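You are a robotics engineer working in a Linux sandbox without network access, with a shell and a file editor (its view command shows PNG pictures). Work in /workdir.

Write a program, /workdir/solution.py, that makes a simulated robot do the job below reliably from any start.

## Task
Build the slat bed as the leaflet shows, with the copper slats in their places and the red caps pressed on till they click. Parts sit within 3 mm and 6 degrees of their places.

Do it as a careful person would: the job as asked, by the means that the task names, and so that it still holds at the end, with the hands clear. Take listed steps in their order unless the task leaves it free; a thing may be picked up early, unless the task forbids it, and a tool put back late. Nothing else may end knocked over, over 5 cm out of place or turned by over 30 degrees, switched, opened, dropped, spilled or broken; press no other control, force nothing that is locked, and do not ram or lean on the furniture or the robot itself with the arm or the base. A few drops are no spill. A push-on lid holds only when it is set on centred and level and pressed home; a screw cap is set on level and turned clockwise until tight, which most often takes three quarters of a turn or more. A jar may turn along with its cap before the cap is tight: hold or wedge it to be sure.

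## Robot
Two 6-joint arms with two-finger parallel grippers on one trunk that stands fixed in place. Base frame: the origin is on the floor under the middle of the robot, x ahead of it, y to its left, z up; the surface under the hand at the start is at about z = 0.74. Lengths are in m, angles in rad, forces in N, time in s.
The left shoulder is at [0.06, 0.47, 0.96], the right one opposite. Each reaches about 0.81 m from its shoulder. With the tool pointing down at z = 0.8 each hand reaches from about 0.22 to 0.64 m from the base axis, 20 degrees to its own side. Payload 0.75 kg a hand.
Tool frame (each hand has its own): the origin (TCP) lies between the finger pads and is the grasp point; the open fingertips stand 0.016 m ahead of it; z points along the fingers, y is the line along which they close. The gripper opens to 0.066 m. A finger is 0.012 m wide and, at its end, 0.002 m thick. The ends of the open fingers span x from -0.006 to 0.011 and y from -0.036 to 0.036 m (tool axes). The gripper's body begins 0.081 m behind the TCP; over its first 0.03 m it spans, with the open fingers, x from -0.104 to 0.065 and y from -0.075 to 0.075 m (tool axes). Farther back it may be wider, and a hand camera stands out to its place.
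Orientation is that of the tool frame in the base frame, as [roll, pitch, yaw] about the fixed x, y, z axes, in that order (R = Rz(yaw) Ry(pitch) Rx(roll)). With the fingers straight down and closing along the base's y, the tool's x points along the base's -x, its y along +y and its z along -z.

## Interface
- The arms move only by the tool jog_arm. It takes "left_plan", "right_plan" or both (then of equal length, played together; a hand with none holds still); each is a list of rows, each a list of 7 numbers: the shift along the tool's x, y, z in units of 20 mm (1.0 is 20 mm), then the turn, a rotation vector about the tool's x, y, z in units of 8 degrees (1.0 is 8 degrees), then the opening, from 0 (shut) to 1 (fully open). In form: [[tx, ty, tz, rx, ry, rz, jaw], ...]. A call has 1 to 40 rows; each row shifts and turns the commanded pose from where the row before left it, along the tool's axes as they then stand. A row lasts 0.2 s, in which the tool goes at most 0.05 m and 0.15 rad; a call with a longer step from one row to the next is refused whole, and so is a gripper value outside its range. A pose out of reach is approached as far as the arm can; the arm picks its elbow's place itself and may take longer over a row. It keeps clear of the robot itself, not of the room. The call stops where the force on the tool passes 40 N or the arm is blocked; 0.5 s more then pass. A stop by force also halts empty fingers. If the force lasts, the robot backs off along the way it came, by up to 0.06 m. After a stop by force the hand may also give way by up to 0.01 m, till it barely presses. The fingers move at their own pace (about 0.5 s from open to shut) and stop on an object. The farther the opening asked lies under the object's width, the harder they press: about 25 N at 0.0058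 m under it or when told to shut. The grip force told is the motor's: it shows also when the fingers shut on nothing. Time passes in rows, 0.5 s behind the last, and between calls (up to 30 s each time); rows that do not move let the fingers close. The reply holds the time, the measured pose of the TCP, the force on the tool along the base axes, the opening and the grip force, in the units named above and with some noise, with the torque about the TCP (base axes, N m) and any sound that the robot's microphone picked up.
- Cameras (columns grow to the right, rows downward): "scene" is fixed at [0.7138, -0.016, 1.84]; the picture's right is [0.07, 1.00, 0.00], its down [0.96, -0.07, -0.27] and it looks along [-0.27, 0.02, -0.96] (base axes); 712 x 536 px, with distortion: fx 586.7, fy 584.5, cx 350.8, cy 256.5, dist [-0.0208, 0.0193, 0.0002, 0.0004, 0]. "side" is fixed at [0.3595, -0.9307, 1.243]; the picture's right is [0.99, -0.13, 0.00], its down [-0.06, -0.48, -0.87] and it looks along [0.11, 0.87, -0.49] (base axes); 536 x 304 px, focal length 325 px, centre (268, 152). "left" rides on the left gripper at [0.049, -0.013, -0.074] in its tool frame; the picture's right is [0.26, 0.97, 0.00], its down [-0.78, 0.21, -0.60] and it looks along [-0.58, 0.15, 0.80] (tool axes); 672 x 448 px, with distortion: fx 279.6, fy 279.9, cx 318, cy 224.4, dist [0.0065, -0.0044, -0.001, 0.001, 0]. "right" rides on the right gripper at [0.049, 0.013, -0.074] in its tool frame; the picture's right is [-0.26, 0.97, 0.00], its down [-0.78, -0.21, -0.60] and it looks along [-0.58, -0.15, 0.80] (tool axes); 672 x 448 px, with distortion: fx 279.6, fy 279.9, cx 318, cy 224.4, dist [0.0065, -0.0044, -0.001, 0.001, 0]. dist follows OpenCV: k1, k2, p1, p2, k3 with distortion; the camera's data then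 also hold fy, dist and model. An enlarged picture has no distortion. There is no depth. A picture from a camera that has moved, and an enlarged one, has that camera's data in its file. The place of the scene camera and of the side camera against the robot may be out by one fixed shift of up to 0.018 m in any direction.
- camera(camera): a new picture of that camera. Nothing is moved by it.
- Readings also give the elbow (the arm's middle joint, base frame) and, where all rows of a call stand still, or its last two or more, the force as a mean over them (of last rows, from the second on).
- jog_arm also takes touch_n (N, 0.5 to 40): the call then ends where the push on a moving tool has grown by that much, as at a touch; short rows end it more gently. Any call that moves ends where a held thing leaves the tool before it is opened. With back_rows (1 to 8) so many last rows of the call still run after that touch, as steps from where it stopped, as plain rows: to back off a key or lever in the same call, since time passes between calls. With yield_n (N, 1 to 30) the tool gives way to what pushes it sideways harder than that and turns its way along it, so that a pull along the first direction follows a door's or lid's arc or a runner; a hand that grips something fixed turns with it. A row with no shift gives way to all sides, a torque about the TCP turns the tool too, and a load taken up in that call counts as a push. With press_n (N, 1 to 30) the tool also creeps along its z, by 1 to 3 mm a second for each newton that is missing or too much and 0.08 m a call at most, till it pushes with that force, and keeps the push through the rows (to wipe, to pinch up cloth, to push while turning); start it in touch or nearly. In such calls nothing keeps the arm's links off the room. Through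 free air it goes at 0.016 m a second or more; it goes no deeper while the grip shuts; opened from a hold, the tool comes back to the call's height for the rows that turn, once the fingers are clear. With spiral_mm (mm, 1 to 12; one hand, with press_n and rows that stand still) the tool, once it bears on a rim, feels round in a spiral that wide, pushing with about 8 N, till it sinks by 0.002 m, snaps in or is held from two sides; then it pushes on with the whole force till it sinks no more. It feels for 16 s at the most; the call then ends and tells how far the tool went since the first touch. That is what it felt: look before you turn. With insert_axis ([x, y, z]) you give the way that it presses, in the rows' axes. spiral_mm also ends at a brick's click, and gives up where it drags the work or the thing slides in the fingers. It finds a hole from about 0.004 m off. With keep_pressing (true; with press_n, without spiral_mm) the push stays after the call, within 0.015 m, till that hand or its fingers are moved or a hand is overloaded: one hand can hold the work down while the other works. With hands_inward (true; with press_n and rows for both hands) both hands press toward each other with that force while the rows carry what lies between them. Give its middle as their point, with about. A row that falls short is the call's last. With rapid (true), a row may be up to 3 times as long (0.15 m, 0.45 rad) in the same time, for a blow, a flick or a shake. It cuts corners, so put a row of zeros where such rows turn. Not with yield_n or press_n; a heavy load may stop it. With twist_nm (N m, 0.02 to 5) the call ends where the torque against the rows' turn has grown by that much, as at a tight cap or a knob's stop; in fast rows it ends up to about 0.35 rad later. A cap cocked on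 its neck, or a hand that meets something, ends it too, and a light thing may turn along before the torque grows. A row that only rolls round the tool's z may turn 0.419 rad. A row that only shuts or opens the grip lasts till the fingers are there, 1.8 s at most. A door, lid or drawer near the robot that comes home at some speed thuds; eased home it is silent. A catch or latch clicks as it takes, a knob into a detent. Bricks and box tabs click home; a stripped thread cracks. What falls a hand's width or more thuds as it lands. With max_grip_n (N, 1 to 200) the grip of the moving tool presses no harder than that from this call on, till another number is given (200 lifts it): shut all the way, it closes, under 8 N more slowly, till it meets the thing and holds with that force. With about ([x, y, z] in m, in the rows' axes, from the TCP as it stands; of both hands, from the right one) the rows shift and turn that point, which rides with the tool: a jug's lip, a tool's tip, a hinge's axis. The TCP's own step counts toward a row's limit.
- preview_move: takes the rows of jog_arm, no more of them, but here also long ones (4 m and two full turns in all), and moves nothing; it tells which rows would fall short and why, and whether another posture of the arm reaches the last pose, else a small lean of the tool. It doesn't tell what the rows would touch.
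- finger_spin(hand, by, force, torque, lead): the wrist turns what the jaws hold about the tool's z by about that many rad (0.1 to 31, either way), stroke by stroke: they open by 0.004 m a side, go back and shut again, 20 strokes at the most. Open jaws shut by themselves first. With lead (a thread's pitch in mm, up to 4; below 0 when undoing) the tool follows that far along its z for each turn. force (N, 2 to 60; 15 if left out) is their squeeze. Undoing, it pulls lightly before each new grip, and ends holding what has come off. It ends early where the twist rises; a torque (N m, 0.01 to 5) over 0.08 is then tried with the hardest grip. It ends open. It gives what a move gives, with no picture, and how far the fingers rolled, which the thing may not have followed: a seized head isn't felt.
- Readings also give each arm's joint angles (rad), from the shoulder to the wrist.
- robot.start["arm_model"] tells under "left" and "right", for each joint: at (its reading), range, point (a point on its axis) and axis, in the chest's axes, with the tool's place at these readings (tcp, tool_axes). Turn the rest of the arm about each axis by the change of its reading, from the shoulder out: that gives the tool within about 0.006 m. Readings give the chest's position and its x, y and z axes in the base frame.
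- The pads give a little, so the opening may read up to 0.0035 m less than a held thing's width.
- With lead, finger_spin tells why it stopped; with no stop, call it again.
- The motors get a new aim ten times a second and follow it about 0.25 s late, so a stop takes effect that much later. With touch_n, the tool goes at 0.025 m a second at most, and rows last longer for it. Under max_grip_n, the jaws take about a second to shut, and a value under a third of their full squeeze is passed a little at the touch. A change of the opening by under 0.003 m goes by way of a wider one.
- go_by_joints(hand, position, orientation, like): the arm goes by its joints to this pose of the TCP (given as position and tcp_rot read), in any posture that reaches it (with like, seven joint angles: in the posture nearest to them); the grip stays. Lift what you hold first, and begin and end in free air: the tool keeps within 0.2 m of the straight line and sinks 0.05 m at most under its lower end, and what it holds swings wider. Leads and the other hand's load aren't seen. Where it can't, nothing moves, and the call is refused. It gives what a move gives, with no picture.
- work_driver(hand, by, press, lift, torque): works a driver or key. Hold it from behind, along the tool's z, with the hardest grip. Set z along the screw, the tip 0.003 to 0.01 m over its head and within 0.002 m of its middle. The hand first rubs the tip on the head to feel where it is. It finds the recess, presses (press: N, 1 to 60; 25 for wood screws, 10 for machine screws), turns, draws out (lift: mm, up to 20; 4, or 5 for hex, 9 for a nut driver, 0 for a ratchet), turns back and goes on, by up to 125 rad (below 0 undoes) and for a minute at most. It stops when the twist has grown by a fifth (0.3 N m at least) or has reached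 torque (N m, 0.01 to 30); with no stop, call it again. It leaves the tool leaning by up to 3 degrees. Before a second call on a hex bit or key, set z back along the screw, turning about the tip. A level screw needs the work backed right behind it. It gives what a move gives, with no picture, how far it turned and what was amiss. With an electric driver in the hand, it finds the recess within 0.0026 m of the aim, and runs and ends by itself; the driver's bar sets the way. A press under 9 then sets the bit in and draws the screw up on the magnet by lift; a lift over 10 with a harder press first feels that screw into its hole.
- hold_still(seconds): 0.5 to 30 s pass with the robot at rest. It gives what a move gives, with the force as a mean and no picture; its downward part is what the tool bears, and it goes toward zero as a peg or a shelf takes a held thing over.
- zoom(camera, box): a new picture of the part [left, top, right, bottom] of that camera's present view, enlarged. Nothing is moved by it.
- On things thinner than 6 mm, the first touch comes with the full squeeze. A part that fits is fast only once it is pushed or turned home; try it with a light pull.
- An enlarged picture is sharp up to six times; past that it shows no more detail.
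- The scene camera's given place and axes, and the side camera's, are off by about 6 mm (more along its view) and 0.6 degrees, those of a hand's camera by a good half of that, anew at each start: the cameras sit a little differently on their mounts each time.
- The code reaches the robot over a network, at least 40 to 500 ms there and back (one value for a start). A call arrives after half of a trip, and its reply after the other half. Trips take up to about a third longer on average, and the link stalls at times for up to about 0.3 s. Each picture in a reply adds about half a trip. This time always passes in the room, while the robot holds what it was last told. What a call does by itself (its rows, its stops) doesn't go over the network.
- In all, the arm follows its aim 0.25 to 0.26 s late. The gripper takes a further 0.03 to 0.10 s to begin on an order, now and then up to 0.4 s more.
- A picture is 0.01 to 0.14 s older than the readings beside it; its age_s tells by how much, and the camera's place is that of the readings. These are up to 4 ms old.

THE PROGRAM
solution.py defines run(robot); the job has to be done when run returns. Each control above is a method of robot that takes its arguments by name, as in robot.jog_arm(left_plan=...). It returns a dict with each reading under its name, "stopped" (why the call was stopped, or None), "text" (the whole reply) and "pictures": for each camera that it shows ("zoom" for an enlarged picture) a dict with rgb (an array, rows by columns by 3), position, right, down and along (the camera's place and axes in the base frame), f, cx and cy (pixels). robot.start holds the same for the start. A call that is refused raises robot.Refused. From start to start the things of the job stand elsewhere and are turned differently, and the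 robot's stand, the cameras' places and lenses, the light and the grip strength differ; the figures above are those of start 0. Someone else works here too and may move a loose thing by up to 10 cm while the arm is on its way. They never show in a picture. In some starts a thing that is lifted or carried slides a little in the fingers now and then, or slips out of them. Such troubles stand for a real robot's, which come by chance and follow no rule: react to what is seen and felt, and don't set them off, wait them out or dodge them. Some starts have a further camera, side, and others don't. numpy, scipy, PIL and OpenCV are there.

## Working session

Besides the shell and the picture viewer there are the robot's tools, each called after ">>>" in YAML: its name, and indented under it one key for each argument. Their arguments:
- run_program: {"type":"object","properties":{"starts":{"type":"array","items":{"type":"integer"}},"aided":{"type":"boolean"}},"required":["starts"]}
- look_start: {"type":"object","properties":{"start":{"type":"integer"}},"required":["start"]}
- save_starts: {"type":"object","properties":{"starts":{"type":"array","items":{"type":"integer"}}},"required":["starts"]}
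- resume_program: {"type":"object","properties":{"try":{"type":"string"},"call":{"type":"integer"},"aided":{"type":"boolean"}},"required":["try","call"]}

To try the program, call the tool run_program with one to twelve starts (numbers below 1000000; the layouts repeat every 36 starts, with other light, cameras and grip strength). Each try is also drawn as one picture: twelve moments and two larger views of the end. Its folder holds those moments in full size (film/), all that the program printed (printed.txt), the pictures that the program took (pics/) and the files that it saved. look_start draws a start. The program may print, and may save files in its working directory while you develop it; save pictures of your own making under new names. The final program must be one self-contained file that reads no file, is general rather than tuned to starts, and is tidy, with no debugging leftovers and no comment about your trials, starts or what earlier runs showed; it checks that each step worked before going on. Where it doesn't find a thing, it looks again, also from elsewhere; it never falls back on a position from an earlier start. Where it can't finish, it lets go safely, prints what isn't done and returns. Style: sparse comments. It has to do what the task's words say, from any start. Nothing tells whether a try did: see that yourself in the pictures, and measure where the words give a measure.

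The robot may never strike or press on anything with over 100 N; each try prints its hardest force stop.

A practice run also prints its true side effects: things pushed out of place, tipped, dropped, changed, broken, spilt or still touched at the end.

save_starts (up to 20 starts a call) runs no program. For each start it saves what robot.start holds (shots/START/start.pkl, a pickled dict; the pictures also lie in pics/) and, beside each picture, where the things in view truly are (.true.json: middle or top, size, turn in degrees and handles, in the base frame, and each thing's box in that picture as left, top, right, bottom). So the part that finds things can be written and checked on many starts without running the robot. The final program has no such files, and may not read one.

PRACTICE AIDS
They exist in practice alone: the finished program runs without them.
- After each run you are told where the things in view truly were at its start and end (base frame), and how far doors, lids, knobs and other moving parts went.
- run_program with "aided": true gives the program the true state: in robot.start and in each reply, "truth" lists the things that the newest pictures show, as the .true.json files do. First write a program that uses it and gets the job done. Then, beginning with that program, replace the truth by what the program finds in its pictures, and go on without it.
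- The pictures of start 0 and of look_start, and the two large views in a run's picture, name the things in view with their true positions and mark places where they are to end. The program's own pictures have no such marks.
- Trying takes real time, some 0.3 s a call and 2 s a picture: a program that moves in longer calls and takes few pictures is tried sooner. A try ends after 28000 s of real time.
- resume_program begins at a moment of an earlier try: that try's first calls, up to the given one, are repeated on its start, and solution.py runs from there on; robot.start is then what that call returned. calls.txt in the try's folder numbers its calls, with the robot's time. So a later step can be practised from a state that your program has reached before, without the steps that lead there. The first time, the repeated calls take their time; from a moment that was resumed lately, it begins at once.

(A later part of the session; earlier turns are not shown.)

```bash
cd /workdir; sed -n 431,816p src/e_job.py
```

```text
        part.node.reset(self.grounded(part.T) if T[2, 2] > 0.5 else T, ROUGH / 2)

    def stand_up(self, slat):
        """Pinches the end of a slat that leans on its neighbour, which brings it upright over its foot."""
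        foot = flat(*slat.T[:3, 3], yaw_of(slat.T))
        aside = 0.01 * (slat.T[:3, 2] @ foot[:3, 1]) * foot[:3, 1]
        play, obstacles = 2 * np.linalg.norm(aside), self.bodies() + self.bounds
        options = [(hold.cost - room / MM, arm, hold) for arm in self.arms
                   for hold in holds(arm, SLAT_END, pose(aside) @ foot, grips(SLAT_END))
                   for room in (1.5 * MM, 0, -1.5 * MM) if self.has_room(hold, hold.grip.wide + play, obstacles, room)]
        if not options:
            raise Trouble("a fallen slat is out of reach")
        _, arm, hold = min(options, key=lambda o: o[0])
        grip = inv(slat.T) @ hold.tool
        self.poise(arm, slat, grip)
        tool = slat.T @ grip
        self.move(arm, arm.line(backed(tool, 0.045), tool), hold.grip.wide + play)
        for share in (0.5, 1):
            self.move(arm, arm.line(pose(-share * aside) @ tool), hold.grip.wide + (1 - share) * play)
        self.move(arm, [], 0)
        self.move(arm, [], hold.grip.wide)
        slat.node.reset(foot, SETTLE)
        self.part = slat
        self.recover()

    def move_cap(self, cap, spots):
        """Stands a cap on one of the spots, or else lays it there, at best so that a hand can stand it up next."""
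        lying = [(T, T @ flat(0, 0, 0, yaw) @ ON_SIDE) for T in spots[::3] for yaw in np.radians(range(0, 360, 30))]
        handy = (side for T, side in lying if cap.T[2, 2] > -0.8 and self.route(cap, T, side))
        for T in itertools.chain(spots, handy, (side for _, side in lying)):
            if legs := self.route(cap, T):
                return self.set_down(self.fetch(cap, legs), legs[0].end.at)
        raise Trouble("no place to stand a cap")

    def fallen(self, cap):
        return next((not arm.grip.proper for arm in self.arms if arm.held is cap), cap.T[2, 2] < 0.8)

    def stand_cap(self, cap):
        self.part, handy = cap, flat(0.42, np.copysign(0.28, cap.T[1, 3]), TABLE)
        for _ in range(4):
            self.recover()
            if not self.fallen(cap):
                return
            self.move_cap(cap, sorted(self.free_spots(), key=nearness(handy))[:120:3])
        raise Trouble("a cap does not stand up")

    def relay(self, caps, goal):
        """Stands one of the caps on the table, or on a free pin, from where a hand can take it to the goal."""
        def remoteness(spot):
            return max(np.linalg.norm(arm.shoulder - spot[0][:3, 3]) for arm in self.arms) + 0.06 * bool(spot[1])

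        spots = sorted(((T, None) for T in self.free_spots()), key=remoteness)[:30]
        spots += [(self.frame.T @ step.seat, step) for step in self.todo[1:]
                  if not any(self.sits(cap, step) for cap in self.parts("cap"))]
        for cap, (T, step) in itertools.product(caps, sorted(spots, key=remoteness)):
            if self.route(cap, goal, T, EASY) and (legs := self.route(cap, T)):
                arm, at = self.fetch(cap, legs), legs[0].end.at
                self.insert(arm, step, inv(self.frame.T) @ at) if step else self.set_down(arm, at)
                return True
        return False

    def thumb(self, cap, top):
        """An arm and a pose in which its shut fingertips rest on a cap's top."""
        options = []
        for arm, heading, lean in itertools.product(self.arms, range(0, 360, 20), (0, 10, 20, 30, 40, 48)):
            R = pointing(np.radians(heading), np.radians(lean))
            tool = pose(top - R @ (0.009 if lean else 0.0035, 0, 0.0165), R)
            q = arm.solve(tool, 0.03)
            if q is not None and arm.solve(arm.lookout(tool)) is not None:
                options.append((strain(q) + (lean / 30) ** 2 + 0.3 * abs(q - arm.q).max(), arm, tool))
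        for _, arm, tool in sorted(options, key=lambda o: o[0]):
            if gap(gripper(raised(tool, 0.003), 0), self.bodies(cap) + self.bounds, 0.005) >= 0.005:
                return arm, tool
        raise Trouble("a cap is out of reach")

    def press(self, cap, step):
        """Pushes a cap down with the shut fingertips, harder and harder until it has clicked."""
        arm, tool = self.thumb(cap, carry(self.frame.T @ step.seat, (0, 0, (CAP_TOP - 0.5) * MM)))
        self.travel(arm, arm.need(arm.lookout(tool)), opening=0)
        self.move(arm, arm.line(raised(tool, 0.015), tool))
        easy, drift = arm.aim, np.zeros(3)
        for force in (8, 14, 19, 23, 27, 31):
            J = joint_axes(arm.q, pose(-links(arm.q)[2][:3, 3]))
            drift = drift + 0.7 * (arm.T - tool)[:3, 3] * (1, 1, 0)
            aim = easy - GIVE * J[2] * force - np.linalg.solve(J, np.r_[drift, 0, 0, 0])
            self.send({arm: list(np.linspace(arm.aim, aim, 4)[1:])})
            if cap.clicked and force > 15 or arm.miss(tool, [PAD])[0] > 0.008:
                break
        self.send({arm: list(np.linspace(arm.aim, easy, 4)[1:])})
        self.move(arm, arm.line(raised(tool, 0.02), arm.lookout(tool)))
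        self.move(arm, [], FULL_OPENING)
        return arm

    def fasten(self, cap, step):
        self.part = cap
        for _ in range(3):
            arm = self.press(cap, step)
            cap.node.loosen(spread((0.5, 0.5, 2), (1, 1, 0)))
            self.verify(arm, cap, step)
            if cap.clicked:
                return
        if self.offsets(cap, step.seat)[0, 2] > -0.7 * MM:
            raise Trouble("a cap does not click")

    def verify(self, arm, part, step):
        self.inspect(arm, part)
        if not self.sits(part, step):
            raise Trouble(f"the {part.name} does not sit right")

    def choose(self, step):
        """A loose part for a step and its route. If none has a good one, a part is first passed on."""
        def best(limit=np.inf):
            loose = [arm.held for arm in self.arms if arm.held] or [
                t for t in self.parts(step.name) if t.seat is None and not (t.kind is CAP and t.clicked)]
            loose.sort(key=lambda t: (t is not self.part, nearness(goal)(t.T)))
            return loose, next(((t, legs) for t in loose if (legs := self.route(t, goal, limit=limit))), None)

        for cap in filter(self.fallen, self.parts("cap") if step.kind is CAP else []):
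            self.stand_cap(cap)
        goal = self.frame.T @ step.seat
        loose, choice = best(EASY if step.kind is CAP else np.inf)
        if choice is None:
            if step.kind is CAP:
                self.relay(loose, goal)
            elif legs := self.route(loose[0], None):
                self.fetch(loose[0], legs)
            elif leaning := [slat for slat in self.parts("slat") if 0.3 < slat.T[2, 2] < 0.97]:
                self.stand_up(leaning[0])
            _, choice = best()
        if choice is None:
            raise Trouble(f"no way to take a {step.name} to its place")
        return choice

    def fit(self, step):
        part = next((t for t in self.parts(step.name) if t.seat is None and self.sits(t, step)), None)
        if part is None:
            part, legs = self.choose(step)
            goal = inv(self.frame.T) @ legs[-1].end.at
            arm = self.fetch(part, legs)
            self.insert(arm, step, goal)
            self.move(arm, self.rise(arm))
            self.move(arm, [], FULL_OPENING)
            self.verify(arm, part, step)
        if step.kind is CAP:
            self.fasten(part, step)
        part.seat, self.part = step.seat, None

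    # ------------------------------------------------------------ the frame

    def reach_cost(self, centres, yaws, reach):
        """How awkward the remaining steps are with the frame at each of these places."""
        lengthwise = np.c_[np.cos(yaws), np.sin(yaws)]
        crosswise = lengthwise[:, ::-1] * (-1, 1)
        total = 0
        for step in self.todo:
            supply = np.mean([t.T[:3, 3] for t in self.parts(step.name) if t.seat is None], axis=0)
            home = min(self.arms, key=lambda a: np.linalg.norm(a.shoulder - supply))
            spot = centres + step.seat[0, 3] * lengthwise + step.seat[1, 3] * crosswise
            axis = crosswise if step.kind is SLAT else lengthwise
            costs = []
            for arm in self.arms:
                way = spot - arm.shoulder[:2]
                distance = np.linalg.norm(way, axis=1)
                along = distance if step.kind is CAP else abs((way * axis).sum(1))
                spare = reach ** 2 - distance ** 2 + along ** 2
                gain = {"cap": 0.1, "pan": 0.125}.get(step.name, 0.16)
                stretch = np.maximum(0, along - np.sqrt(np.maximum(spare, 0))) / gain
                costs.append(np.where((spare < 0) | (stretch > 1), 30 + 100 * distance, stretch ** 2)
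                             + 0.35 * (arm is not home))
            total = total + np.minimum(*costs)
        return total

    def frame_goal(self):
        """The place for the frame that best trades reach against the way there."""
        here = self.frame.T
        moves = corners(np.arange(-0.2, 0.021, 0.01), np.arange(-0.08, 0.081, 0.01), np.radians(range(-30, 31, 10)))
        moves[abs(moves) < 1e-9] = 0
        centres, yaws = here[:2, 3] + moves[:, :2], yaw_of(here) + moves[:, 2]
        fixed = [t for t in self.things if t.kind is not CAP and self.frame.node not in t.node.lineage()]
        points = np.vstack([carry(t.T, t.shape.skin[::3])[:, :2] for t in fixed])
        points = points[np.linalg.norm(points - here[:2, 3], axis=1) < 0.4]

        def room(move):
            local = (points - here[:2, 3] - move[:2]) @ rot_z(yaw_of(here) + move[2])[:2, :2]
            return (abs(local) - FRAME.high[:2]).max(1).min()

        near_side = centres[:, 0] - np.c_[abs(np.cos(yaws)), abs(np.sin(yaws))] @ FRAME.high[:2]
        cost = self.reach_cost(centres, yaws, 0.585) + 1.5 * moves.any(1) + 10 * np.linalg.norm(moves[:, :2], axis=1) \
            + 5 * abs(moves[:, 2]) + 30 * np.maximum(0, self.edge - near_side) + 100 * (centres[:, 0] < self.edge + 0.06)
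        needed = min(0.015, room(np.zeros(3)) - 2 * MM)
        best = next(i for i in np.argsort(cost) if all(room(moves[i] * share) >= needed for share in (1, 0.66, 0.33)))
        return flat(*centres[best], TABLE, yaws[best]) if moves[best].any() else None

    def sliding_grips(self, goal):
        """Grips on the frame's walls, for both hands if they can, that pull it straight to the goal."""
        here, obstacles = self.frame.T, self.bodies(self.frame, *self.contents(self.frame)) + self.bounds
        pull = (goal - here)[:3, 3] + (-1e-3, 0, 0)
        pull /= np.linalg.norm(pull)
        options = {arm: [] for arm in self.arms}
        for arm, (kind, yaw) in itertools.product(self.arms, ((LONG_WALL, 0), (END_WALL, np.pi / 2))):
            for hold in holds(arm, kind, here @ flat(0, 0, 0, yaw), grips(kind)):
                last = goal @ inv(here) @ hold.tool
                q = arm.solve(last, 0.06)
                above = arm.solve(arm.lookout(hold.tool))
                if q is not None and above is not None and hold.tool[:3, 3] @ pull > here[:3, 3] @ pull - 0.05 \
                        and self.has_room(hold, hold.grip.wide, self.bodies() + self.bounds) \
                        and gap(gripper(last, 0.03), obstacles, 0.008) >= 0.008:
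                    lever = hold.tool[:3, 3] - here[:3, 3]
                    options[arm].append((0.5 * (hold.cost + strain(q)) - 5 * lever @ pull, np.cross(pull, lever)[2],
                                         arm, hold, (above, hold.q, q)))
        teams = [(a[0] + b[0] + ((a[1] + b[1]) / 0.07) ** 2 + (0.15 / (abs(a[1] - b[1]) + 0.02)) ** 2, (a, b))
                 for a, b in itertools.product(*options.values())]
        teams += [(a[0] + (a[1] / 0.03) ** 2 + 12, (a,)) for arm in self.arms for a in options[arm]]
        for _, team in sorted(teams, key=lambda t: t[0]):
            if len(team) == 1 or all(gap(self.arms[0].bodies(a, 0.04), self.arms[1].bodies(b, 0.04)) >= 0.02
                                     for a, b in itertools.product(team[0][-1], team[1][-1])):
                return [(arm, inv(here) @ hold.at, hold.grip) for _, _, arm, hold, _ in team]
        raise Trouble("the frame is out of reach")

    def slide(self, goal):
        team = self.sliding_grips(goal)
        hands, goal = [arm for arm, *_ in team], inv(self.frame.T) @ goal
        for arm, turn, grip in team:
            self.poise(arm, self.frame, turn @ grip.T)
            arm.busy = True
        for arm, turn, grip in team:
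            self.grasp(arm, self.frame, turn, grip)
        goal, targets = self.frame.T @ goal, {arm: arm.T for arm in hands}
        for _ in range(14):
            here = self.frame.T
            left = untwist(inv(here) @ goal)
            size = max(np.linalg.norm(left[:3]), abs(left[5]) * 0.2)
            if size < 0.006 or any(arm.miss(targets[arm], [PAD])[0] > 0.035 for arm in hands):
                break
            shift = here @ twist(left * min(1, 0.025 / size)) @ inv(here)
            before = np.mean([arm.T[:3, 3] for arm in hands], axis=0)
            self.send({arm: arm.lead([arm.need(between(targets[arm], shift @ targets[arm], share)) for share in eased(5)])
                       for arm in hands})
            targets = {arm: shift @ T for arm, T in targets.items()}
            moved = np.mean([arm.T[:3, 3] for arm in hands], axis=0) - before
            self.frame.node.reset(flat(*(here[:2, 3] + moved[:2]), TABLE, yaw_of(here)), ROUGH)
            self.follow(self.frame, self.scene)
            if not self.match(self.shoot(focus=self.around(self.frame)), [self.frame]):
                break
        self.send({arm: list(np.linspace(arm.aim, arm.q - trail(arm.q).mean(0), 4)[1:]) for arm in hands})
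        for arm, _, grip in team:
            self.move(arm, [], grip.wide)
        for arm in hands:
            self.move(arm, self.rise(arm))
            arm.busy = False
        self.frame.node.loosen(ROCKED)
        for camera in [None] + hands:
            self.match(self.shoot(camera, None if camera else self.around(self.frame)), [self.frame])

    def place_frame(self):
        """Slides the frame to where every place in it can be reached, if it is not there."""
        for _ in range(3):
            goal = self.frame_goal()
            if goal is None:
                return
            swept = [(SWEEP, between(self.frame.T, goal, share)) for share in (0, 0.5, 1, 1.1)]
            for cap in self.parts("cap"):
                if cap.seat is None and gap([cap.body], swept) < 0.02:
                    self.move_cap(cap, sorted(self.free_spots(swept), key=nearness(cap.T))[:40])
            self.slide(goal)

    # ------------------------------------------------------------ the whole

    def hunt(self, part):
        """Makes sure of a part that may have fallen, whichever way up, with all cameras at once."""
        guesses = [(part.node.local, part.node.parent)] + part.homes
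        if part.kind is CAP:
            part.node.reset(min(self.places(part, self.shoot()), key=nearness(part.T), default=part.T), ROUGH)
        last, focus = part.T, self.around(part, 0.06)
        views = [self.shoot(focus=focus)]
        for arm in sorted(self.arms, key=lambda a: np.linalg.norm(a.shoulder - last[:3, 3])):
            self.watch(arm, part, np.eye(3)[2], (40, 55, 70))
        views += [self.shoot(arm, focus) for arm in self.arms]
        views = [view for view in views if (abs(view.pixel(last[:3, 3]) / view.size - 0.5) < 0.45).all()]
        return self.identify(part, views, last, guesses)

    def identify(self, part, views, last, guesses):
        """Fits the guesses, and what a search adds to them, to all views, and keeps the best."""
        guesses = [(T, SETTLE if holder else TUMBLED, holder) for T, holder in guesses]
        part.node.reset(flat(0, 0, 0), ROUGH)
        near = [t for t in self.things if distance_to(*t.body, last[None, :3, 3], 0.1) < 0.1]
        for view in views if near else []:
            self.match(view, sorted(near, key=lambda t: t.kind is not None)[:6])
        if part.kind is CAP:
            spot = min((T for view in views for T in self.places(part, view)), key=nearness(last), default=last)
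            guesses = [guess for guess in guesses if guess[2]]
            guesses += [(T, spread((4, 4, 1), 0.1), None) for T in (spot, spot @ ON_HEAD)]
            guesses += [(spot @ flat(0, 0, 0, yaw) @ ON_SIDE, spread((1, 4, 4), (8, 0.1, 0)), None)
                        for yaw in np.radians(range(0, 360, 24))]
        else:
            for view in views:
                view.explain(self.bodies() + (view.arms or self.arm_bodies()))
            guesses += [(T, TUMBLED, None) for T in tumbles(part.shape, last, views)]
        before, results = (self.world.x, self.world.cov), []
        for T, sigma, holder in guesses:
            self.world.x, self.world.cov = (a.copy() for a in before)
            part.node.reset(T, sigma, holder)
            for view in views:
                self.match(view, [part], least=0.3)
            fits = [self.fit_to(view, [part]) for view in views]
            rating = np.average([self.rating(fit) for fit in fits], weights=[fit.count[part] + 1 for fit in fits])
            results.append((rating + 0.03 * bool(holder) + 0.03 * (part.T[2, 2] > 0.99), T, holder, self.world.x, self.world.cov))
        rating, part.node.nominal, part.node.parent, self.world.x, self.world.cov = max(results, key=lambda r: r[0])
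        return rating > part.shape.usual - 0.12

    def recover(self):
        """Frees the hands after a step went wrong, and makes sure of the frame and the part in question."""
        for arm in self.arms:
            arm.busy = False
            if arm.lost:
                arm.held.node.reset(self.grounded(arm.held.T), ROUGH)
                arm.held = None
        for arm in self.arms:
            if not arm.held and arm.asked < FULL_OPENING:
                self.move(arm, [], min(FULL_OPENING, max(arm.asked, arm.opening + 0.007)))
        self.park()
        part = None if any(arm.held for arm in self.arms) else self.part
        holders = [node for _, node in part.homes] + [part.node.parent] if part else []
        for thing in [self.frame] + [t for t in (self.tray, self.rack) if t.node in holders]:
            if not self.match(self.shoot(focus=self.around(thing)), [thing] + self.contents(thing), [(thing.node, ROUGH)]):
                self.find(thing)
        if part and not self.hunt(part):
            self.find(part)
        self.close_bounds()

    def attempt(self, action, *args):
        troubles, self.tried = [], Counter()
        while len(troubles) < 7:
            try:
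                if troubles:
                    self.recover()
                return action(*args)
            except Trouble as trouble:
                troubles.append(trouble)
        raise troubles[-1]

    def order_caps(self):
        """The pins nearest to the caps come last: till then they can serve to pass a cap on."""
        supply = np.mean([cap.T[:3, 3] for cap in self.parts("cap")], axis=0)
        home = min((arm.shoulder for arm in self.arms), key=lambda at: np.linalg.norm(at - supply))
        self.todo[-4:] = sorted(self.todo[-4:], key=lambda s: -np.linalg.norm((self.frame.T @ s.seat)[:3, 3] - home))

    def build(self):
        self.survey()
        for arm in self.arms:
            self.attempt(self.calibrate, arm)
        self.attempt(self.find_caps)
        self.attempt(self.place_frame)
        self.order_caps()
        while self.todo:
            self.attempt(self.fit, self.todo[0])
            self.todo.pop(0)
        self.attempt(self.park)

    def let_go(self):
        """Puts what is still held back where it came from, and takes the hands away."""
        for arm in self.arms:
            arm.busy = False
            with contextlib.suppress(Trouble):
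                if arm.held:
                    part, (T, holder) = arm.held, arm.held.homes[0]
                    legs = self.route(part, holder.T @ T if holder else T) or self.route(part, self.grounded(part.T))
                    if legs:
                        self.set_down(self.fetch(part, legs), legs[-1].end.at)
        for arm in self.arms:
            with contextlib.suppress(Trouble):
                if arm.held:
                    self.release(arm)
        with contextlib.suppress(Trouble):
            self.park()


def run(robot):
    job = Job(robot)
    try:
        job.build()
    except Trouble as trouble:
        job.let_go()
        print(f"Stopped: {trouble}. Not in place: {', '.join(step.name for step in job.todo) or 'nothing'}.")
    else:
        print("The slat bed is built.")
```

```bash
cd /workdir; cat dev/lg.sh; cat dev/wrap.py; grep -n -i "trouble" runs/030_start59/log.txt | head -30
```

```text
#!/bin/sh
# lg.sh run from to : log lines of calls from..to
awk -v a=$2 -v b=$3 '/Traceback/{exit} /^\[/{n=substr($0,2,4)+0; if(n>=a&&n<=b) print}' /workdir/runs/$1/log.txt | grep -v "${4:-^$}" | sed 's/  */ /g' | cut -c1-180
import os
os.environ['OMP_NUM_THREADS']=os.environ['OPENBLAS_NUM_THREADS']='1'
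import sys,time,pickle,glob,traceback,functools,importlib.util,shutil
import numpy as np, cv2
np.set_printoptions(suppress=True,linewidth=220,precision=1)
shutil.copy('/workdir/dev/core.py','core_used.py') if os.path.basename(os.getcwd())!='workdir' else None
sys.path.insert(0,'/workdir/dev')
import core
from core import *
LOG=None; N=[0]; NOW=[0.0]; FITS=[0]; DEPTH=[0]
def log(*a):
    if a[0]=='  err': print(*a,end='',file=LOG,flush=True)
    else: print(f'\n[{N[0]:4d}]'+' '*DEPTH[0],*a,end='',file=LOG,flush=True)
def fmt(T): return '(%.1f %.1f %.1f | %.1f t%.1f)'%(*(T[:3,3]*1e3),np.degrees(yaw_of(T)),np.degrees(np.arccos(np.clip(abs(T[2,2]),0,1))))
def full(T):
    from scipy.spatial.transform import Rotation
    return '(%.1f %.1f %.1f | ypr %.1f %.1f %.1f)'%(*(T[:3,3]*1e3),*Rotation.from_matrix(T[:3,:3]).as_euler('ZYX',degrees=True))
def gname(g):
    T=pose(R=rot_x(-g.spot.roll))@g.T; return 'x%.0f l%.0f t%.0f%s'%(carry(T,PAD)[0]*1e3,np.degrees(np.arcsin(T[0,2])),g.spot.tip,'E'*bool(g.spot.roll))
GLOB={k:v for k,v in vars(core).items() if isinstance(v,(Shape,Kind))}
GLOB.update({k+'.shape':v.shape for k,v in list(GLOB.items()) if isinstance(v,Kind) and v.shape is not FRAME})
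IDS={id(v):k for k,v in GLOB.items()}
class P(pickle.Pickler):
    def persistent_id(s,o):
        if isinstance(o,Spy): return 'robot'
        if isinstance(o,np.ndarray) and o.dtype==np.uint8 and o.ndim==3: return ('img',)+o.shape
        return IDS.get(id(o))
class U(pickle.Unpickler):
    robot=None
    def persistent_load(s,k):
        if isinstance(k,tuple): return np.zeros(k[1:],'u1')
        return s.robot if k=='robot' else GLOB[k]
def dump(o,f):
    with open(f,'wb') as h: P(h).dump(o)
def load(f,robot=None):
    u=U(open(f,'rb')); u.robot=robot; return u.load()
class Spy:
    def __init__(s,r): s.r=r; s.start=r.start; s.Refused=r.Refused; s.f=open('calls.pkl','wb'); s.job=None; s.last=r.start
    def __getattr__(s,name):
        def call(**k):
            try: r=getattr(s.r,name)(**k)
            except s.Refused as e:
                N[0]+=1; log('REFUSED',name,e); raise
            N[0]+=1; NOW[0]=r.get('time',NOW[0]); s.last=r
            slim={a:b for a,b in r.items() if a!='pictures'}
            aims={a.side:a.aim.copy() for a in s.job.arms} if s.job else None
            pickle.dump((N[0],name,k,slim,aims),s.f); s.f.flush()
            if name not in('camera','zoom'):
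                sides=[h for h in('left','right') if h+'_plan' in k or k.get('hand')==h]
                snd=' | '.join(l for l in r['text'].split('\n') if not l.startswith(('time','left','right','chest','stopped')))[:120]
                log('.',name[:3],*[f"{h[0]} n{len(k.get(h+'_plan',[]))} F{np.array(r[h+'_force'])} o{r[h+'_opening']*1e3:.1f}" for h in sides],r['stopped'] or '',snd)
            return r
        return call
def overlay(fit,name,tag=''):
    v=fit.view; im=np.ascontiguousarray(v.rgb[...,::-1]); s=2 if BIG else 1
    if s>1: im=cv2.resize(im,None,fx=s,fy=s,interpolation=cv2.INTER_CUBIC)
    keep=fit.world.x.copy()
    for z,col in((np.zeros_like(fit.z),(255,0,255)),(fit.z,(0,255,0))):
        fit.world.x=fit.origin+fit.gain@z
        for k,(thing,pts,*_) in enumerate(getattr(fit,'sets',[])):
            if col[0] and k: continue
            for u in v.pixel(carry(thing.T,pts)):
                if abs(u).max()<5000: cv2.circle(im,tuple(np.round(((u+.5)*s-.5)*16).astype(int).tolist()),10,col if k==0 else (255,255,0),-1,cv2.LINE_AA,4)
    fit.world.x=keep
    cv2.putText(im,tag,(4,im.shape[0]-6),0,.45,(0,255,255),1,cv2.LINE_AA)
    cv2.imwrite(name,im,[1,88])
QUIET=[False]; BIG=False; GOAL={}; MOVES=[]
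def patch():
    oi=Fit.__init__; oid=Job.identify
    def identify(s,part,views,last,guesses):
        keep=[(v.log,v.maps) for v in views]; imgs=[cv2.imencode('.png',v.rgb)[1].tobytes() for v in views]
        for v in views: v.log=None; v.maps={}
        dump((s,part,views,last,guesses,imgs),f'hunt_{N[0]:04d}.pkl')
        for v,k in zip(views,keep): v.log,v.maps=k
        QUIET[0]=True
        try: r=oid(s,part,views,last,guesses)
        finally: QUIET[0]=False
        for v in views: v.unexplained=True; v.maps={}; s.fit_to(v,[part])
        return r
    Job.identify=identify
    def init(s,view,things,*a,**k):
        if QUIET[0]: return oi(s,view,things,*a,**k)
        job=SPY[0].job; FITS[0]+=1; tag=f'f/{N[0]:04d}_{FITS[0]:03d}'
        if SAVE: 
            rgb,lg,maps=view.rgb,view.log,view.maps; view.log=None; view.maps={}
            dump((job,view,things,cv2.imencode('.png',rgb)[1].tobytes()),tag+'.pkl'); view.log,view.maps=lg,maps
        t0=time.time(); before=things[0].T; oi(s,view,things,*a,**k)
        keep=s.world.x.copy(); s.world.x=s.origin+s.gain@s.z; after=things[0].T; s.world.x=keep
        cam=next((a.side for a in job.arms if view.node.parent is a.camera),'scene')
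        txt=f'{cam} f{view.f:.0f} '+' '.join(f'{t.name[:2] if i else t.name}:{s.share[t]:.2f}/{s.count[t]}' for i,t in enumerate(things[:6]))+f' z2={s.z@s.z:.0f}'
        log('fit',tag[2:],txt,'d',(after-before)[:3,3]*1e3,fmt(after),'%.1fs'%(time.time()-t0)); overlay(s,tag+'.jpg',txt)
    Fit.__init__=init
    def trace(cls,name,show=None,ck=False):
        f=getattr(cls,name,None)
        if f is None: return
        @functools.wraps(f)
        def g(s,*a,**k):
            SPY[0].job=s
            if ck: dump(s,f'ck_{NOW[0]:.2f}.pkl'); log('CK',f'{NOW[0]:.2f}')
            log(name,*[getattr(x,'side',None) or getattr(x,'name',None) or (fmt(x) if getattr(x,'shape',0)==(4,4) else '') for x in a]); DEPTH[0]+=1
            try:
                r=f(s,*a,**k)
                if show: log('->',name,show(s,r,*a))
                return r
            except Trouble as e:
                if not hasattr(e,'told'): e.told=1; log('TROUBLE',e); print(f'[{N[0]}] T:',str(e)[:90])
                raise
            finally: DEPTH[0]-=1
        setattr(cls,name,g)
    for n in 'stand_up survey calibrate poise take release watch insert set_down move_cap stand_cap relay press slide grasp find locate recover'.split(): trace(Job,n)
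    trace(Job,'place_frame'); trace(Job,'fit'); trace(Job,'fasten',lambda s,r,c,g:(c.clicked,s.offsets(c,g.seat).mean(0)*1e3)); trace(Job,'hunt',lambda s,r,p:(r,full(p.T),p.node.parent is not None))
    trace(Job,'frame_goal',lambda s,r:r is not None and fmt(s.frame.T)+fmt(r))
    trace(Job,'route',lambda s,r,*a:r and [(l.arm.side,gname(l.end.grip),'%.1f'%l.end.cost) for l in r])
    trace(Job,'inspect',lambda s,r,arm,p,*a:fmt(inv(s.frame.T)@p.T)+' doubt %.2f'%(1e3*doubt(p.node,s.frame.node,p.box())))
    om=Arm.miss
    def miss(s,T,marks):
        r=om(s,T,marks); log('miss',(carry(s.T,marks)-carry(T,marks)).mean(0)*1e3,np.array(r)*1e3); return r
    Arm.miss=miss
    ol=Arm.lead
    def lead(s,postures):
        if len(postures): GOAL[s.side]=(postures[-1],s.q,s.held.name if s.held else '',sys._getframe(2).f_code.co_name)
        return ol(s,postures)
    Arm.lead=lead
    osend=Cell.send
    def send(s,aims,*a,**k):
        osend(s,aims,*a,**k)
        for arm in aims:
            g=GOAL.pop(arm.side,None)
            if g:
                MOVES.append((N[0],arm.side,*g,arm.q,arm.aim)); log('  err',(links(arm.q)[2]-links(g[0])[2])[:3,3]*1e3)
    Cell.send=send
SPY=[None]; SAVE=True
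def run(robot,main=None):
    global LOG
    LOG=open('log.txt','w'); os.makedirs('f',exist_ok=True); patch(); spy=SPY[0]=Spy(robot); t0=time.time()
    try:
        if robot.start.get('time',1)>0:
            f=open('/workdir/dev/resume.txt').read().strip(); log('resume',f); NOW[0]=float(f.split('ck_')[1][:-4])
            job=load(f,spy); job.__dict__.setdefault('part',None); [t.__dict__.setdefault('homes',[]) for t in job.things]; spy.job=job
            N[0]=int([l for l in open(os.path.dirname(f)+'/log.txt') if f"CK {NOW[0]:.2f}" in l][0][1:5])
        else: job=Job(spy); spy.job=job
        (main or Job.build)(job)
    except Exception as e:
        log(traceback.format_exc()); print('EXC',repr(e)[:200],traceback.extract_tb(e.__traceback__)[-1][1:3])
    job=spy.job
    if job:
        dump(job,'end.pkl'); pickle.dump(MOVES,open('moves.pkl','wb'))
        for t in job.things: log('end',t.name,fmt(t.T),fmt(inv(job.frame.T)@t.T) if t.seat is not None else '')
        print('calls',N[0],'sim %.0fs'%NOW[0],'real %.0fs'%(time.time()-t0),'todo',len(job.todo))
413:[ 244]   TROUBLE stopped in row 10 (left hand): the held thing left the tool; the commanded pose is now the measured one
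450:[ 266]  TROUBLE stopped in row 18 (left hand): the held thing left the tool; the commanded pose is now the measured one
487:[ 289]   TROUBLE stopped in row 6 (right hand): the force on the tool passed its limit at 40 N (the readings are from after the stop); the commanded pose is now the measured one
717:[ 418]  TROUBLE no way to take a steel slat to its place
742:[ 430]  TROUBLE no way to take a steel slat to its place
795:[ 463]  TROUBLE no way to take a steel slat to its place
820:[ 475]  TROUBLE no way to take a steel slat to its place
845:[ 487]  TROUBLE no way to take a steel slat to its place
870:[ 499]  TROUBLE no way to take a steel slat to its place
895:[ 511]  TROUBLE no way to take a steel slat to its place
904:    raise troubles[-1]
913:    raise Trouble(f"no way to take a {step.name} to its place")
914:core.Trouble: no way to take a steel slat to its place
```

```bash
cd /workdir; sh dev/lg.sh 030_start59 222 335
```

```text
[ 222] . jog r n8 F[ 5.3 1.9 -2.2] o65.7 err [ 1.5 -0.1 1.2]
[ 222] inspect left steel slat
[ 223] . hol 
[ 224] fit 0224_080 right f599 steel slat:0.92/131 fr:0.78/255 co:0.85/96 co:0.84/218 z2=2 d [-0.2 -2.6 0.8] (303.2 -75.5 797.8 | -97.4 t0.3) 0.2s
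[ 225] . hol 
[ 226] fit 0226_081 left f280 steel slat:0.76/75 fr:0.75/161 co:0.71/115 co:0.90/16 z2=3 d [-0.2 0.2 -0.1] (302.9 -75.4 797.6 | -97.4 t0.5) 0.2s
[ 226] -> inspect (-117.8 -0.6 57.7 | -89.9 t0.5) doubt 0.39
[ 227] . jog l n7 F[-0.2 0.5 1.8] o2.5 err [ 0.2 0.1 -1.1]
[ 227] inspect left steel slat
[ 228] . hol 
[ 229] fit 0229_082 right f597 steel slat:0.87/109 fr:0.80/300 co:0.77/78 co:0.84/218 z2=1 d [0.1 0.1 0.1] (304.2 -74.5 773.9 | -97.4 t0.2) 0.3s
[ 230] . hol 
[ 231] fit 0231_083 left f280 steel slat:0.71/74 fr:0.72/139 co:0.74/127 co:0.00/0 z2=4 d [-0. -0.1 0.2] (304.1 -74.0 773.6 | -97.4 t0.3) 0.2s
[ 231] -> inspect (-116.8 0.9 33.8 | -89.9 t0.3) doubt 0.36
[ 232] . jog l n4 F[-0.2 -0.5 4.8] o2.7 err [-0. -0.5 2.1]
[ 232] miss [ 0. -0.5 2.2] [0.5 2.2]
[ 232] release left 
[ 233] . jog l n4 F[0.6 0.1 2.1] o9.2 
[ 234] . jog l n12 F[ 0.5 -1. -5. ] o9.2 err [-0.8 0.3 -1. ]
[ 235] . jog l n4 F[ 5.6 -11.9 -3. ] o66.1 
[ 235] inspect left steel slat
[ 236] fit 0236_084 right f598 steel slat:0.88/135 fr:0.80/357 co:0.77/85 co:0.86/216 z2=1 d [ 0.3 -0.4 0.2] (304.5 -75.0 770.3 | -97.4 t0.2) 0.3s
[ 237] fit 0237_085 left f280 steel slat:0.86/122 fr:0.81/240 co:0.80/108 co:0.82/110 z2=2 d [-0.3 0.7 -0.4] (304.1 -74.3 769.8 | -97.5 t0.1) 0.2s
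[ 237] -> inspect (-116.7 0.6 30.0 | -89.9 t0.1) doubt 0.26
[ 237] fit steel slat
[ 237] route steel slat (329.6 -78.3 769.4 | 82.4 t0.1)
[ 237] -> route [('left', 'x0 l-10 t18', '0.1')]
[ 237] take left steel slat (0.0 0.0 0.0 | -0.0 t0.0) 
[ 237] poise left steel slat (4.7 -0.0 34.8 | 180.0 t10.0)
[ 238] . jog r n40 F[ 1. -3.3 -2.4] o65.7 
[ 239] . jog r n5 F[-0.1 1. -4.4] o65.7 err [0.9 0.1 0.2]
[ 240] . jog l n28 F[-1. 0.1 1.3] o66.1 err [-0. 0.1 -1.4]
[ 241] fit 0241_086 left f280 steel slat:0.62/122 ra:0.69/208 st:0.82/132 z2=4 d [ 0.2 0.2 -0. ] (469.8 134.4 748.9 | 18.8 t0.1) 0.2s
[ 241] fit 0241_087 left f280 steel slat:0.67/120 ra:0.69/207 st:0.82/132 z2=6 d [ 0.3 0.6 -0.2] (469.9 134.8 748.7 | 18.6 t0.6) 0.2s
[ 241] grasp left steel slat (0.0 0.0 0.0 | -0.0 t0.0) 
[ 242] . jog l n14 F[ 1.8 -1.2 2.7] o15.0 err [1.2 0.4 1.5]
[ 242] miss [1.4 0.3 1.5] [1.4 1.5]
[ 243] . jog l n4 F[ 6.4 -3.8 7.9] o2.5 
[ 243] insert left steel slat (-91.0 -0.0 29.6 | 90.0 t0.0)
[ 244] . jog l n32 F[ 7.1 -4.7 1.8] o0.1 stopped in row 10 (left hand): the held thing left the tool; the commanded pose is now the measured one 
[ 244] TROUBLE stopped in row 10 (left hand): the held thing left the tool; the commanded pose is now the measured one
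[ 244] recover
[ 245] . jog l n4 F[ 2.8 -2.8 1.2] o7.8 err [145.2 205.8 48.7]
[ 246] . jog r n6 F[ 0.4 -1.3 1.3] o65.7 err [ 0.3 -0.7 2.7]
[ 247] . jog l n40 F[1.7 7.6 2.8] o65.8 
[ 248] . jog l n3 F[1.6 7. 2.7] o65.8 err [-0.4 1.2 -4.8]
[ 249] . go_ l n0 F[-0.1 6.7 1.5] o65.8 
[ 250] . go_ r n0 F[ 1. -0.6 3.5] o65.7 
[ 251] fit 0251_088 scene f1404 frame:0.90/568 co:0.83/169 co:0.85/173 st:0.88/118 co:0.88/116 co:0.91/117 z2=1 d [0. 0. 0.] (419.8 -90.2 739.9 | -7.6 t0.1) 0.3s
[ 252] fit 0252_089 scene f1419 rack:0.66/334 st:0.83/116 st:0.84/116 st:0.79/117 st:0.70/125 z2=1 d [-0. 0. -0.] (440.2 220.4 740.0 | 18.9 t0.1) 0.1s
[ 252] fit 0252_090 scene f1419 rack:0.66/334 st:0.84/116 st:0.84/116 st:0.80/117 st:0.71/125 z2=1 d [-0. 0.3 -0.1] (440.2 220.7 740.0 | 18.9 t0.1) 0.4s
[ 252] hunt steel slat
[ 253] watch left steel slat 
[ 254] . jog l n40 F[-6.4 5.7 -0.6] o65.8 
[ 255] . jog l n3 F[-8.5 6.6 -1.5] o65.8 err [ 0.5 -0.2 -0.7]
[ 255] watch right steel slat 
[ 256] . jog r n40 F[-6.9 -7.9 -1.2] o65.7 
[ 257] . jog r n12 F[-4.4 -9.1 -1.5] o65.7 err [ 1.3 -0.7 -1.1]
[ 259] fit 0259_091 scene f2125 steel slat:0.78/196 z2=0 d [ 0. -0. 0.] (470.5 133.9 748.9 | 18.8 t6.3) 0.0s
[ 259] fit 0259_092 left f405 steel slat:0.87/137 z2=0 d [-0. -0. -0.] (470.5 133.9 748.9 | 18.8 t6.3) 0.0s
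[ 259] fit 0259_093 right f461 steel slat:0.73/96 z2=0 d [-0. -0. 0.] (470.5 133.9 748.9 | 18.8 t6.3) 0.0s
[ 259] -> hunt (np.True_, '(470.5 133.9 748.9 | ypr 18.8 0.1 -6.2)', True)
[ 259] fit steel slat
[ 259] route steel slat (329.6 -78.3 769.5 | 82.4 t0.1)
[ 259] -> route [('left', 'x-26 l42 t31', '0.1'), ('right', 'x27 l-20 t18', '0.5')]
[ 259] take left steel slat (0.0 0.0 0.0 | -0.0 t0.0) 
[ 259] poise left steel slat (-30.5 0.0 50.1 | 180.0 t42.0)
[ 260] . jog r n40 F[ 2.3 -7.3 1. ] o65.7 
[ 261] . jog r n10 F[ 1.2 -6.8 2.4] o65.7 err [ 0.2 -0.7 -0.7]
[ 262] . jog l n31 F[ 4.8 -9.2 -3.7] o65.8 err [ 0.1 -1.3 0.7]
[ 263] fit 0263_094 left f280 steel slat:0.63/79 ra:0.68/151 st:0.66/90 z2=2 d [-0.2 0.1 -0.1] (470.3 134.0 748.9 | 18.8 t6.2) 0.2s
[ 263] fit 0263_095 left f280 steel slat:0.63/79 ra:0.68/151 st:0.66/90 z2=2 d [-0.3 0.1 -0.1] (470.2 134.1 748.9 | 18.9 t6.0) 0.1s
[ 263] grasp left steel slat (0.0 0.0 0.0 | -0.0 t0.0) 
[ 264] . jog l n14 F[-5.1 4.6 3.8] o8.5 err [-1.1 0.1 0.2]
[ 264] miss [-1.1 -0. 0.1] [1.1 0.1]
[ 265] . jog l n4 F[-6. 7.1 3.1] o2.7 
[ 266] . jog l n20 F[ 4. -16.9 -1.5] o0.0 stopped in row 18 (left hand): the held thing left the tool; the commanded pose is now the measured one 
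[ 266] TROUBLE stopped in row 18 (left hand): the held thing left the tool; the commanded pose is now the measured one
[ 266] recover
[ 267] . jog l n4 F[ 0.9 -2.2 -3.7] o6.2 err [20. 15.3 -9.9]
[ 268] . jog r n6 F[-1.2 4.1 -4.1] o65.7 err [-0.1 -1.4 2.4]
[ 269] . jog l n40 F[4.3 8.4 1.1] o66.1 
[ 270] . jog l n16 F[1.7 6.9 1.5] o66.1 err [ 1.5 3.9 -15.2]
[ 271] . go_ l n0 F[ 1.3 4.5 -1.1] o66.1 
[ 272] . go_ r n0 F[ 0.4 -1.5 1.8] o65.7 
[ 273] fit 0273_096 scene f1404 frame:0.90/567 co:0.83/169 co:0.84/174 st:0.88/117 co:0.88/115 co:0.91/117 z2=1 d [0. 0. 0.] (419.8 -90.3 739.9 | -7.6 t0.0) 0.4s
[ 274] fit 0274_097 scene f1419 rack:0.66/334 st:0.81/116 st:0.84/116 st:0.81/116 st:0.71/125 z2=1 d [-0. 0. -0.] (440.1 220.5 740.0 | 18.9 t0.1) 0.1s
[ 274] hunt steel slat
[ 275] watch right steel slat 
[ 276] . jog r n40 F[-6.9 -7.2 -0.8] o65.7 
[ 277] . jog r n8 F[-5. -7.3 -0.3] o65.7 err [ 1.1 -1.5 -0. ]
[ 277] watch left steel slat 
[ 278] . jog l n40 F[-5. 5.4 -2.8] o66.1 
[ 279] . jog l n9 F[-3.7 5.7 -2.4] o66.1 err [-0. 0. -0.7]
[ 281] fit 0281_098 scene f1821 steel slat:0.90/122 z2=0 d [-0.1 0. 0. ] (373.2 5.5 753.7 | -6.6 t10.7) 0.0s
[ 281] fit 0281_099 left f604 steel slat:0.52/106 z2=0 d [ 0.1 -0. -0.1] (373.3 5.5 753.6 | -6.5 t10.9) 0.0s
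[ 281] fit 0281_100 right f280 steel slat:0.21/63 z2=4 d [-0.1 -0.1 -1.1] (373.1 5.4 752.7 | -6.4 t11.1) 0.0s
[ 281] -> hunt (np.True_, '(373.2 5.5 753.7 | ypr -6.5 -8.2 -7.0)', False)
[ 281] fit steel slat
[ 281] route steel slat (324.2 -77.2 769.5 | 82.4 t0.1)
[ 281] -> route [('right', 'x-14 l-10 t18', '0.1')]
[ 281] take right steel slat (0.0 0.0 0.0 | 180.0 t0.0) 
[ 281] poise right steel slat (9.3 0.0 34.8 | 0.0 t10.0)
[ 282] . jog l n40 F[1. 7.8 2.2] o66.1 
[ 283] . jog l n7 F[1. 7. 3.4] o66.1 err [ 0.3 -0. -0.3]
[ 284] . jog r n40 F[ -6.7 -14.3 -1.5] o65.7 
[ 285] . jog r n1 F[ -5.3 -13.5 -0.3] o65.7 err [ 0.4 0.7 -0.3]
[ 286] fit 0286_101 right f280 steel slat:0.74/120 z2=20 d [-0.9 -3.5 0.3] (372.3 2.0 754.1 | -6.8 t10.2) 0.6s
[ 286] grasp right steel slat (0.0 0.0 0.0 | 180.0 t0.0) 
[ 287] . jog r n14 F[-0.3 -0.1 2.6] o16.0 err [-1.1 -0.1 0.3]
[ 287] miss [-1.2 -0.5 0.3] [1.3 0.3]
[ 288] . jog r n4 F[-3.7 -7. 4.5] o4.7 
[ 288] insert right steel slat (-91.0 0.0 29.6 | 90.0 t0.0)
[ 289] . jog r n35 F[3.5 6.8 0.8] o0.0 stopped in row 6 (right hand): the force on the tool passed its limit at 40 N (the readings are from after the stop); the commanded pose is n
[ 289] TROUBLE stopped in row 6 (right hand): the force on the tool passed its limit at 40 N (the readings are from after the stop); the commanded pose is now the measured one
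[ 289] recover
[ 290] . jog r n4 F[-3.7 -9.2 -0.4] o6.1 stops so far: 1, the hardest at 40 N err [ 49.8 84.4 -27.5]
[ 291] . jog l n6 F[ 0.4 -3.5 -2.8] o66.1 stops so far: 1, the hardest at 40 N err [-0.1 0.6 1.1]
[ 292] . jog r n11 F[ 3.5 6.3 -3.8] o6.1 stops so far: 1, the hardest at 40 N err [ 0.5 4.1 12.5]
[ 293] . jog r n40 F[ 7.1 -8.2 2. ] o66.0 stops so far: 1, the hardest at 40 N
[ 294] . jog r n18 F[ 0.9 -6.4 1.5] o66.0 stops so far: 1, the hardest at 40 N err [ 3.2 -1.5 -5.9]
[ 295] . go_ l n0 F[-0.1 0.4 3.7] o66.1 stops so far: 1, the hardest at 40 N
[ 296] . go_ r n0 F[ 1.2 -6.9 1.7] o66.0 stops so far: 1, the hardest at 40 N
[ 297] fit 0297_102 scene f1404 frame:0.76/567 co:0.67/171 co:0.68/175 st:0.78/118 co:0.83/115 co:0.86/115 z2=28 d [-0. 0. 0.] (414.4 -89.4 739.9 | -7.5 t0.1) 0.2s
[ 297] hunt steel slat
[ 298] watch right steel slat 
[ 299] . jog r n40 F[-7.6 -9.7 -1. ] o66.0 stops so far: 1, the hardest at 40 N
[ 300] . jog r n9 F[-3.5 -5.6 0.4] o66.0 stops so far: 1, the hardest at 40 N err [ 1.1 -0.6 -0.1]
[ 300] watch left steel slat 
[ 301] . jog l n40 F[-6.1 6. -4.1] o66.1 stops so far: 1, the hardest at 40 N
[ 302] . jog l n4 F[-5.2 5.5 -3.2] o66.1 stops so far: 1, the hardest at 40 N err [ 0.1 0.4 -0.4]
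[ 304] fit 0304_103 scene f1746 steel slat:0.75/155 z2=0 d [-0. 0. -0.1] (369.4 36.1 740.9 | 153.2 t67.8) 0.1s
[ 304] fit 0304_104 left f663 steel slat:0.87/155 z2=0 d [ 0. -0. -0.] (369.5 36.1 741.0 | 153.2 t68.0) 0.1s
[ 304] fit 0304_105 right f280 steel slat:0.75/101 z2=0 d [0. 0. 0.1] (369.4 36.1 741.1 | 153.3 t67.9) 0.0s
[ 304] -> hunt (np.True_, '(369.4 36.1 741.0 | ypr 153.2 0.2 67.9)', False)
[ 304] fit steel slat
[ 304] route steel slat (323.8 -77.8 769.6 | 82.5 t0.1)
[ 304] -> route None
[ 304] route steel slat (323.8 -77.8 769.6 | 82.5 t0.1)
[ 304] -> route [('left', 'x0 l-10 t18', '0.1')]
[ 304] take left steel slat (0.0 0.0 0.0 | 0.0 t0.0) 
[ 304] poise left steel slat (4.7 0.0 34.8 | -180.0 t10.0)
[ 305] . jog l n26 F[-9.4 7.3 0.9] o66.1 stops so far: 1, the hardest at 40 N err [-1. -0.4 -0.6]
[ 306] fit 0306_106 left f280 steel slat:0.65/122 ra:0.70/196 st:0.81/131 z2=3 d [-0.2 0.1 -0. ] (455.3 160.0 748.7 | 18.9 t0.1) 0.2s
[ 306] fit 0306_107 left f280 steel slat:0.66/122 ra:0.70/196 st:0.81/132 z2=3 d [-0.2 0.3 -0.1] (455.3 160.2 748.6 | 18.8 t0.4) 0.1s
[ 306] grasp left steel slat (0.0 0.0 0.0 | 0.0 t0.0) 
[ 307] . jog l n14 F[ 1. -0.8 2.9] o15.1 stops so far: 1, the hardest at 40 N err [1.3 0.5 0.4]
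[ 307] miss [1.3 0.4 0.3] [1.3 0.3]
[ 308] . jog l n4 F[-4.9 4. 4.1] o2.7 stops so far: 1, the hardest at 40 N
[ 308] insert left steel slat (-91.0 0.0 29.6 | 90.0 t0.0)
[ 309] . jog r n40 F[ 2.6 -6.6 2.1] o66.0 stops so far: 1, the hardest at 40 N
[ 310] . jog r n7 F[ 1.4 -6.6 0.9] o66.0 stops so far: 1, the hardest at 40 N err [ 1. -0.8 -0.7]
[ 311] . jog l n33 F[ 1. -2.6 1.5] o2.7 stops so far: 1, the hardest at 40 N err [0.1 0.2 0.1]
[ 311] watch right steel slat 
[ 312] . jog r n40 F[ 0.6 -0.2 3.8] o66.0 stops so far: 1, the hardest at 40 N
[ 313] . jog r n14 F[0.5 0.8 2.9] o66.0 stops so far: 1, the hardest at 40 N err [-0. 0.1 -0. ]
[ 313] inspect left steel slat
[ 314] . hol stops so far: 1, the hardest at 40 N
[ 315] fit 0315_108 right f763 steel slat:0.81/152 fr:0.76/475 co:0.79/54 co:0.75/78 z2=21 d [0.5 0.7 0.1] (323.7 -76.6 797.7 | 81.9 t0.4) 0.7s
[ 316] . hol stops so far: 1, the hardest at 40 N
[ 317] fit 0317_109 left f280 steel slat:0.87/67 fr:0.76/141 co:0.69/29 co:0.69/84 z2=6 d [ 0.2 0.1 -0.1] (323.8 -76.5 797.2 | 82.0 t0.4) 0.2s
[ 317] -> inspect (-91.2 1.4 57.3 | 89.5 t0.4) doubt 0.20
[ 318] . jog l n7 F[ 1. -2.2 2.6] o2.7 stops so far: 1, the hardest at 40 N err [ 0.2 -0.6 0.6]
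[ 318] inspect left steel slat
[ 319] . hol stops so far: 1, the hardest at 40 N
[ 320] fit 0320_110 right f786 steel slat:0.76/131 fr:0.75/436 co:0.76/36 co:0.79/70 z2=3 d [ 0.1 0.2 -0.2] (323.9 -78.3 775.3 | 82.7 t0.1) 0.3s
[ 321] . hol stops so far: 1, the hardest at 40 N
[ 322] fit 0322_111 left f280 steel slat:0.91/67 fr:0.67/133 co:0.79/9 co:0.68/84 z2=4 d [ 0.2 0. -0.1] (323.9 -78.2 774.5 | 82.7 t0.1) 0.1s
[ 322] -> inspect (-91.0 -0.3 34.5 | 90.2 t0.0) doubt 0.18
[ 323] . jog l n4 F[ 0.8 -1.8 5.2] o2.7 stops so far: 1, the hardest at 40 N err [ 0.4 -0.4 1.6]
[ 323] miss [ 0.4 -0.4 1.6] [0.6 1.6]
[ 323] release left 
[ 324] . jog l n4 F[ 3.3 -4.8 1.2] o9.2 stops so far: 1, the hardest at 40 N
[ 325] . jog l n11 F[ 0.9 -1.2 -4.3] o9.2 stops so far: 1, the hardest at 40 N err [-0.2 -0.4 -1.5]
[ 326] . jog l n4 F[ 7.9 -15.1 -1.3] o65.9 stops so far: 1, the hardest at 40 N
[ 326] inspect left steel slat
[ 327] fit 0327_112 right f794 steel slat:0.79/157 fr:0.77/456 co:0.80/48 co:0.78/69 z2=1 d [-0.2 0.2 0.1] (324.1 -78.4 769.8 | 82.7 t0.2) 0.7s
[ 328] fit 0328_113 left f280 steel slat:0.81/132 fr:0.79/230 co:0.84/81 co:0.76/92 z2=3 d [ 0.1 -0. 0. ] (324.2 -78.4 769.8 | 82.7 t0.2) 0.1s
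[ 328] -> inspect (-90.6 -0.6 29.9 | 90.1 t0.1) doubt 0.22
[ 328] fit steel slat
[ 328] route steel slat (375.5 -84.6 769.6 | 82.5 t0.1)
[ 328] -> route None
[ 328] route steel slat (375.5 -84.6 769.6 | 82.5 t0.1)
[ 328] -> route [('left', 'x14 l-20 t18', '0.3')]
[ 328] take left steel slat (0.0 0.0 0.0 | -0.0 t0.0) 
[ 328] poise left steel slat (20.2 -0.0 34.5 | 180.0 t20.0)
[ 329] . jog l n23 F[ 9.3 -4.8 -2.6] o65.9 stops so far: 1, the hardest at 40 N err [ 1.3 -0.1 3.1]
[ 330] fit 0330_114 left f280 steel slat:0.68/111 ra:0.67/182 st:0.85/121 z2=2 d [ 0.1 0.1 -0. ] (447.2 184.8 748.7 | 18.8 t0.1) 0.3s
[ 330] grasp left steel slat (0.0 0.0 0.0 | -0.0 t0.0) 
[ 331] . jog l n14 F[ 2.5 -0.9 3.5] o16.0 stops so far: 1, the hardest at 40 N err [1.4 0.8 1.8]
[ 331] miss [1.4 0.8 1.6] [1.6 1.6]
[ 332] . jog l n4 F[-3.3 2.5 5.1] o2.3 stops so far: 1, the hardest at 40 N
[ 332] insert left steel slat (-39.0 0.0 29.6 | 90.0 t0.0)
[ 333] . jog l n32 F[ 0.9 -0.7 1.8] o2.3 stops so far: 1, the hardest at 40 N err [ 0.4 -0. 0.4]
[ 333] watch right steel slat 
[ 334] . jog r n12 F[-0.6 -7.6 0.2] o66.0 stops so far: 1, the hardest at 40 N err [-0.8 0.3 0.4]
[ 334] inspect left steel slat
[ 335] . hol stops so far: 1, the hardest at 40 N
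```

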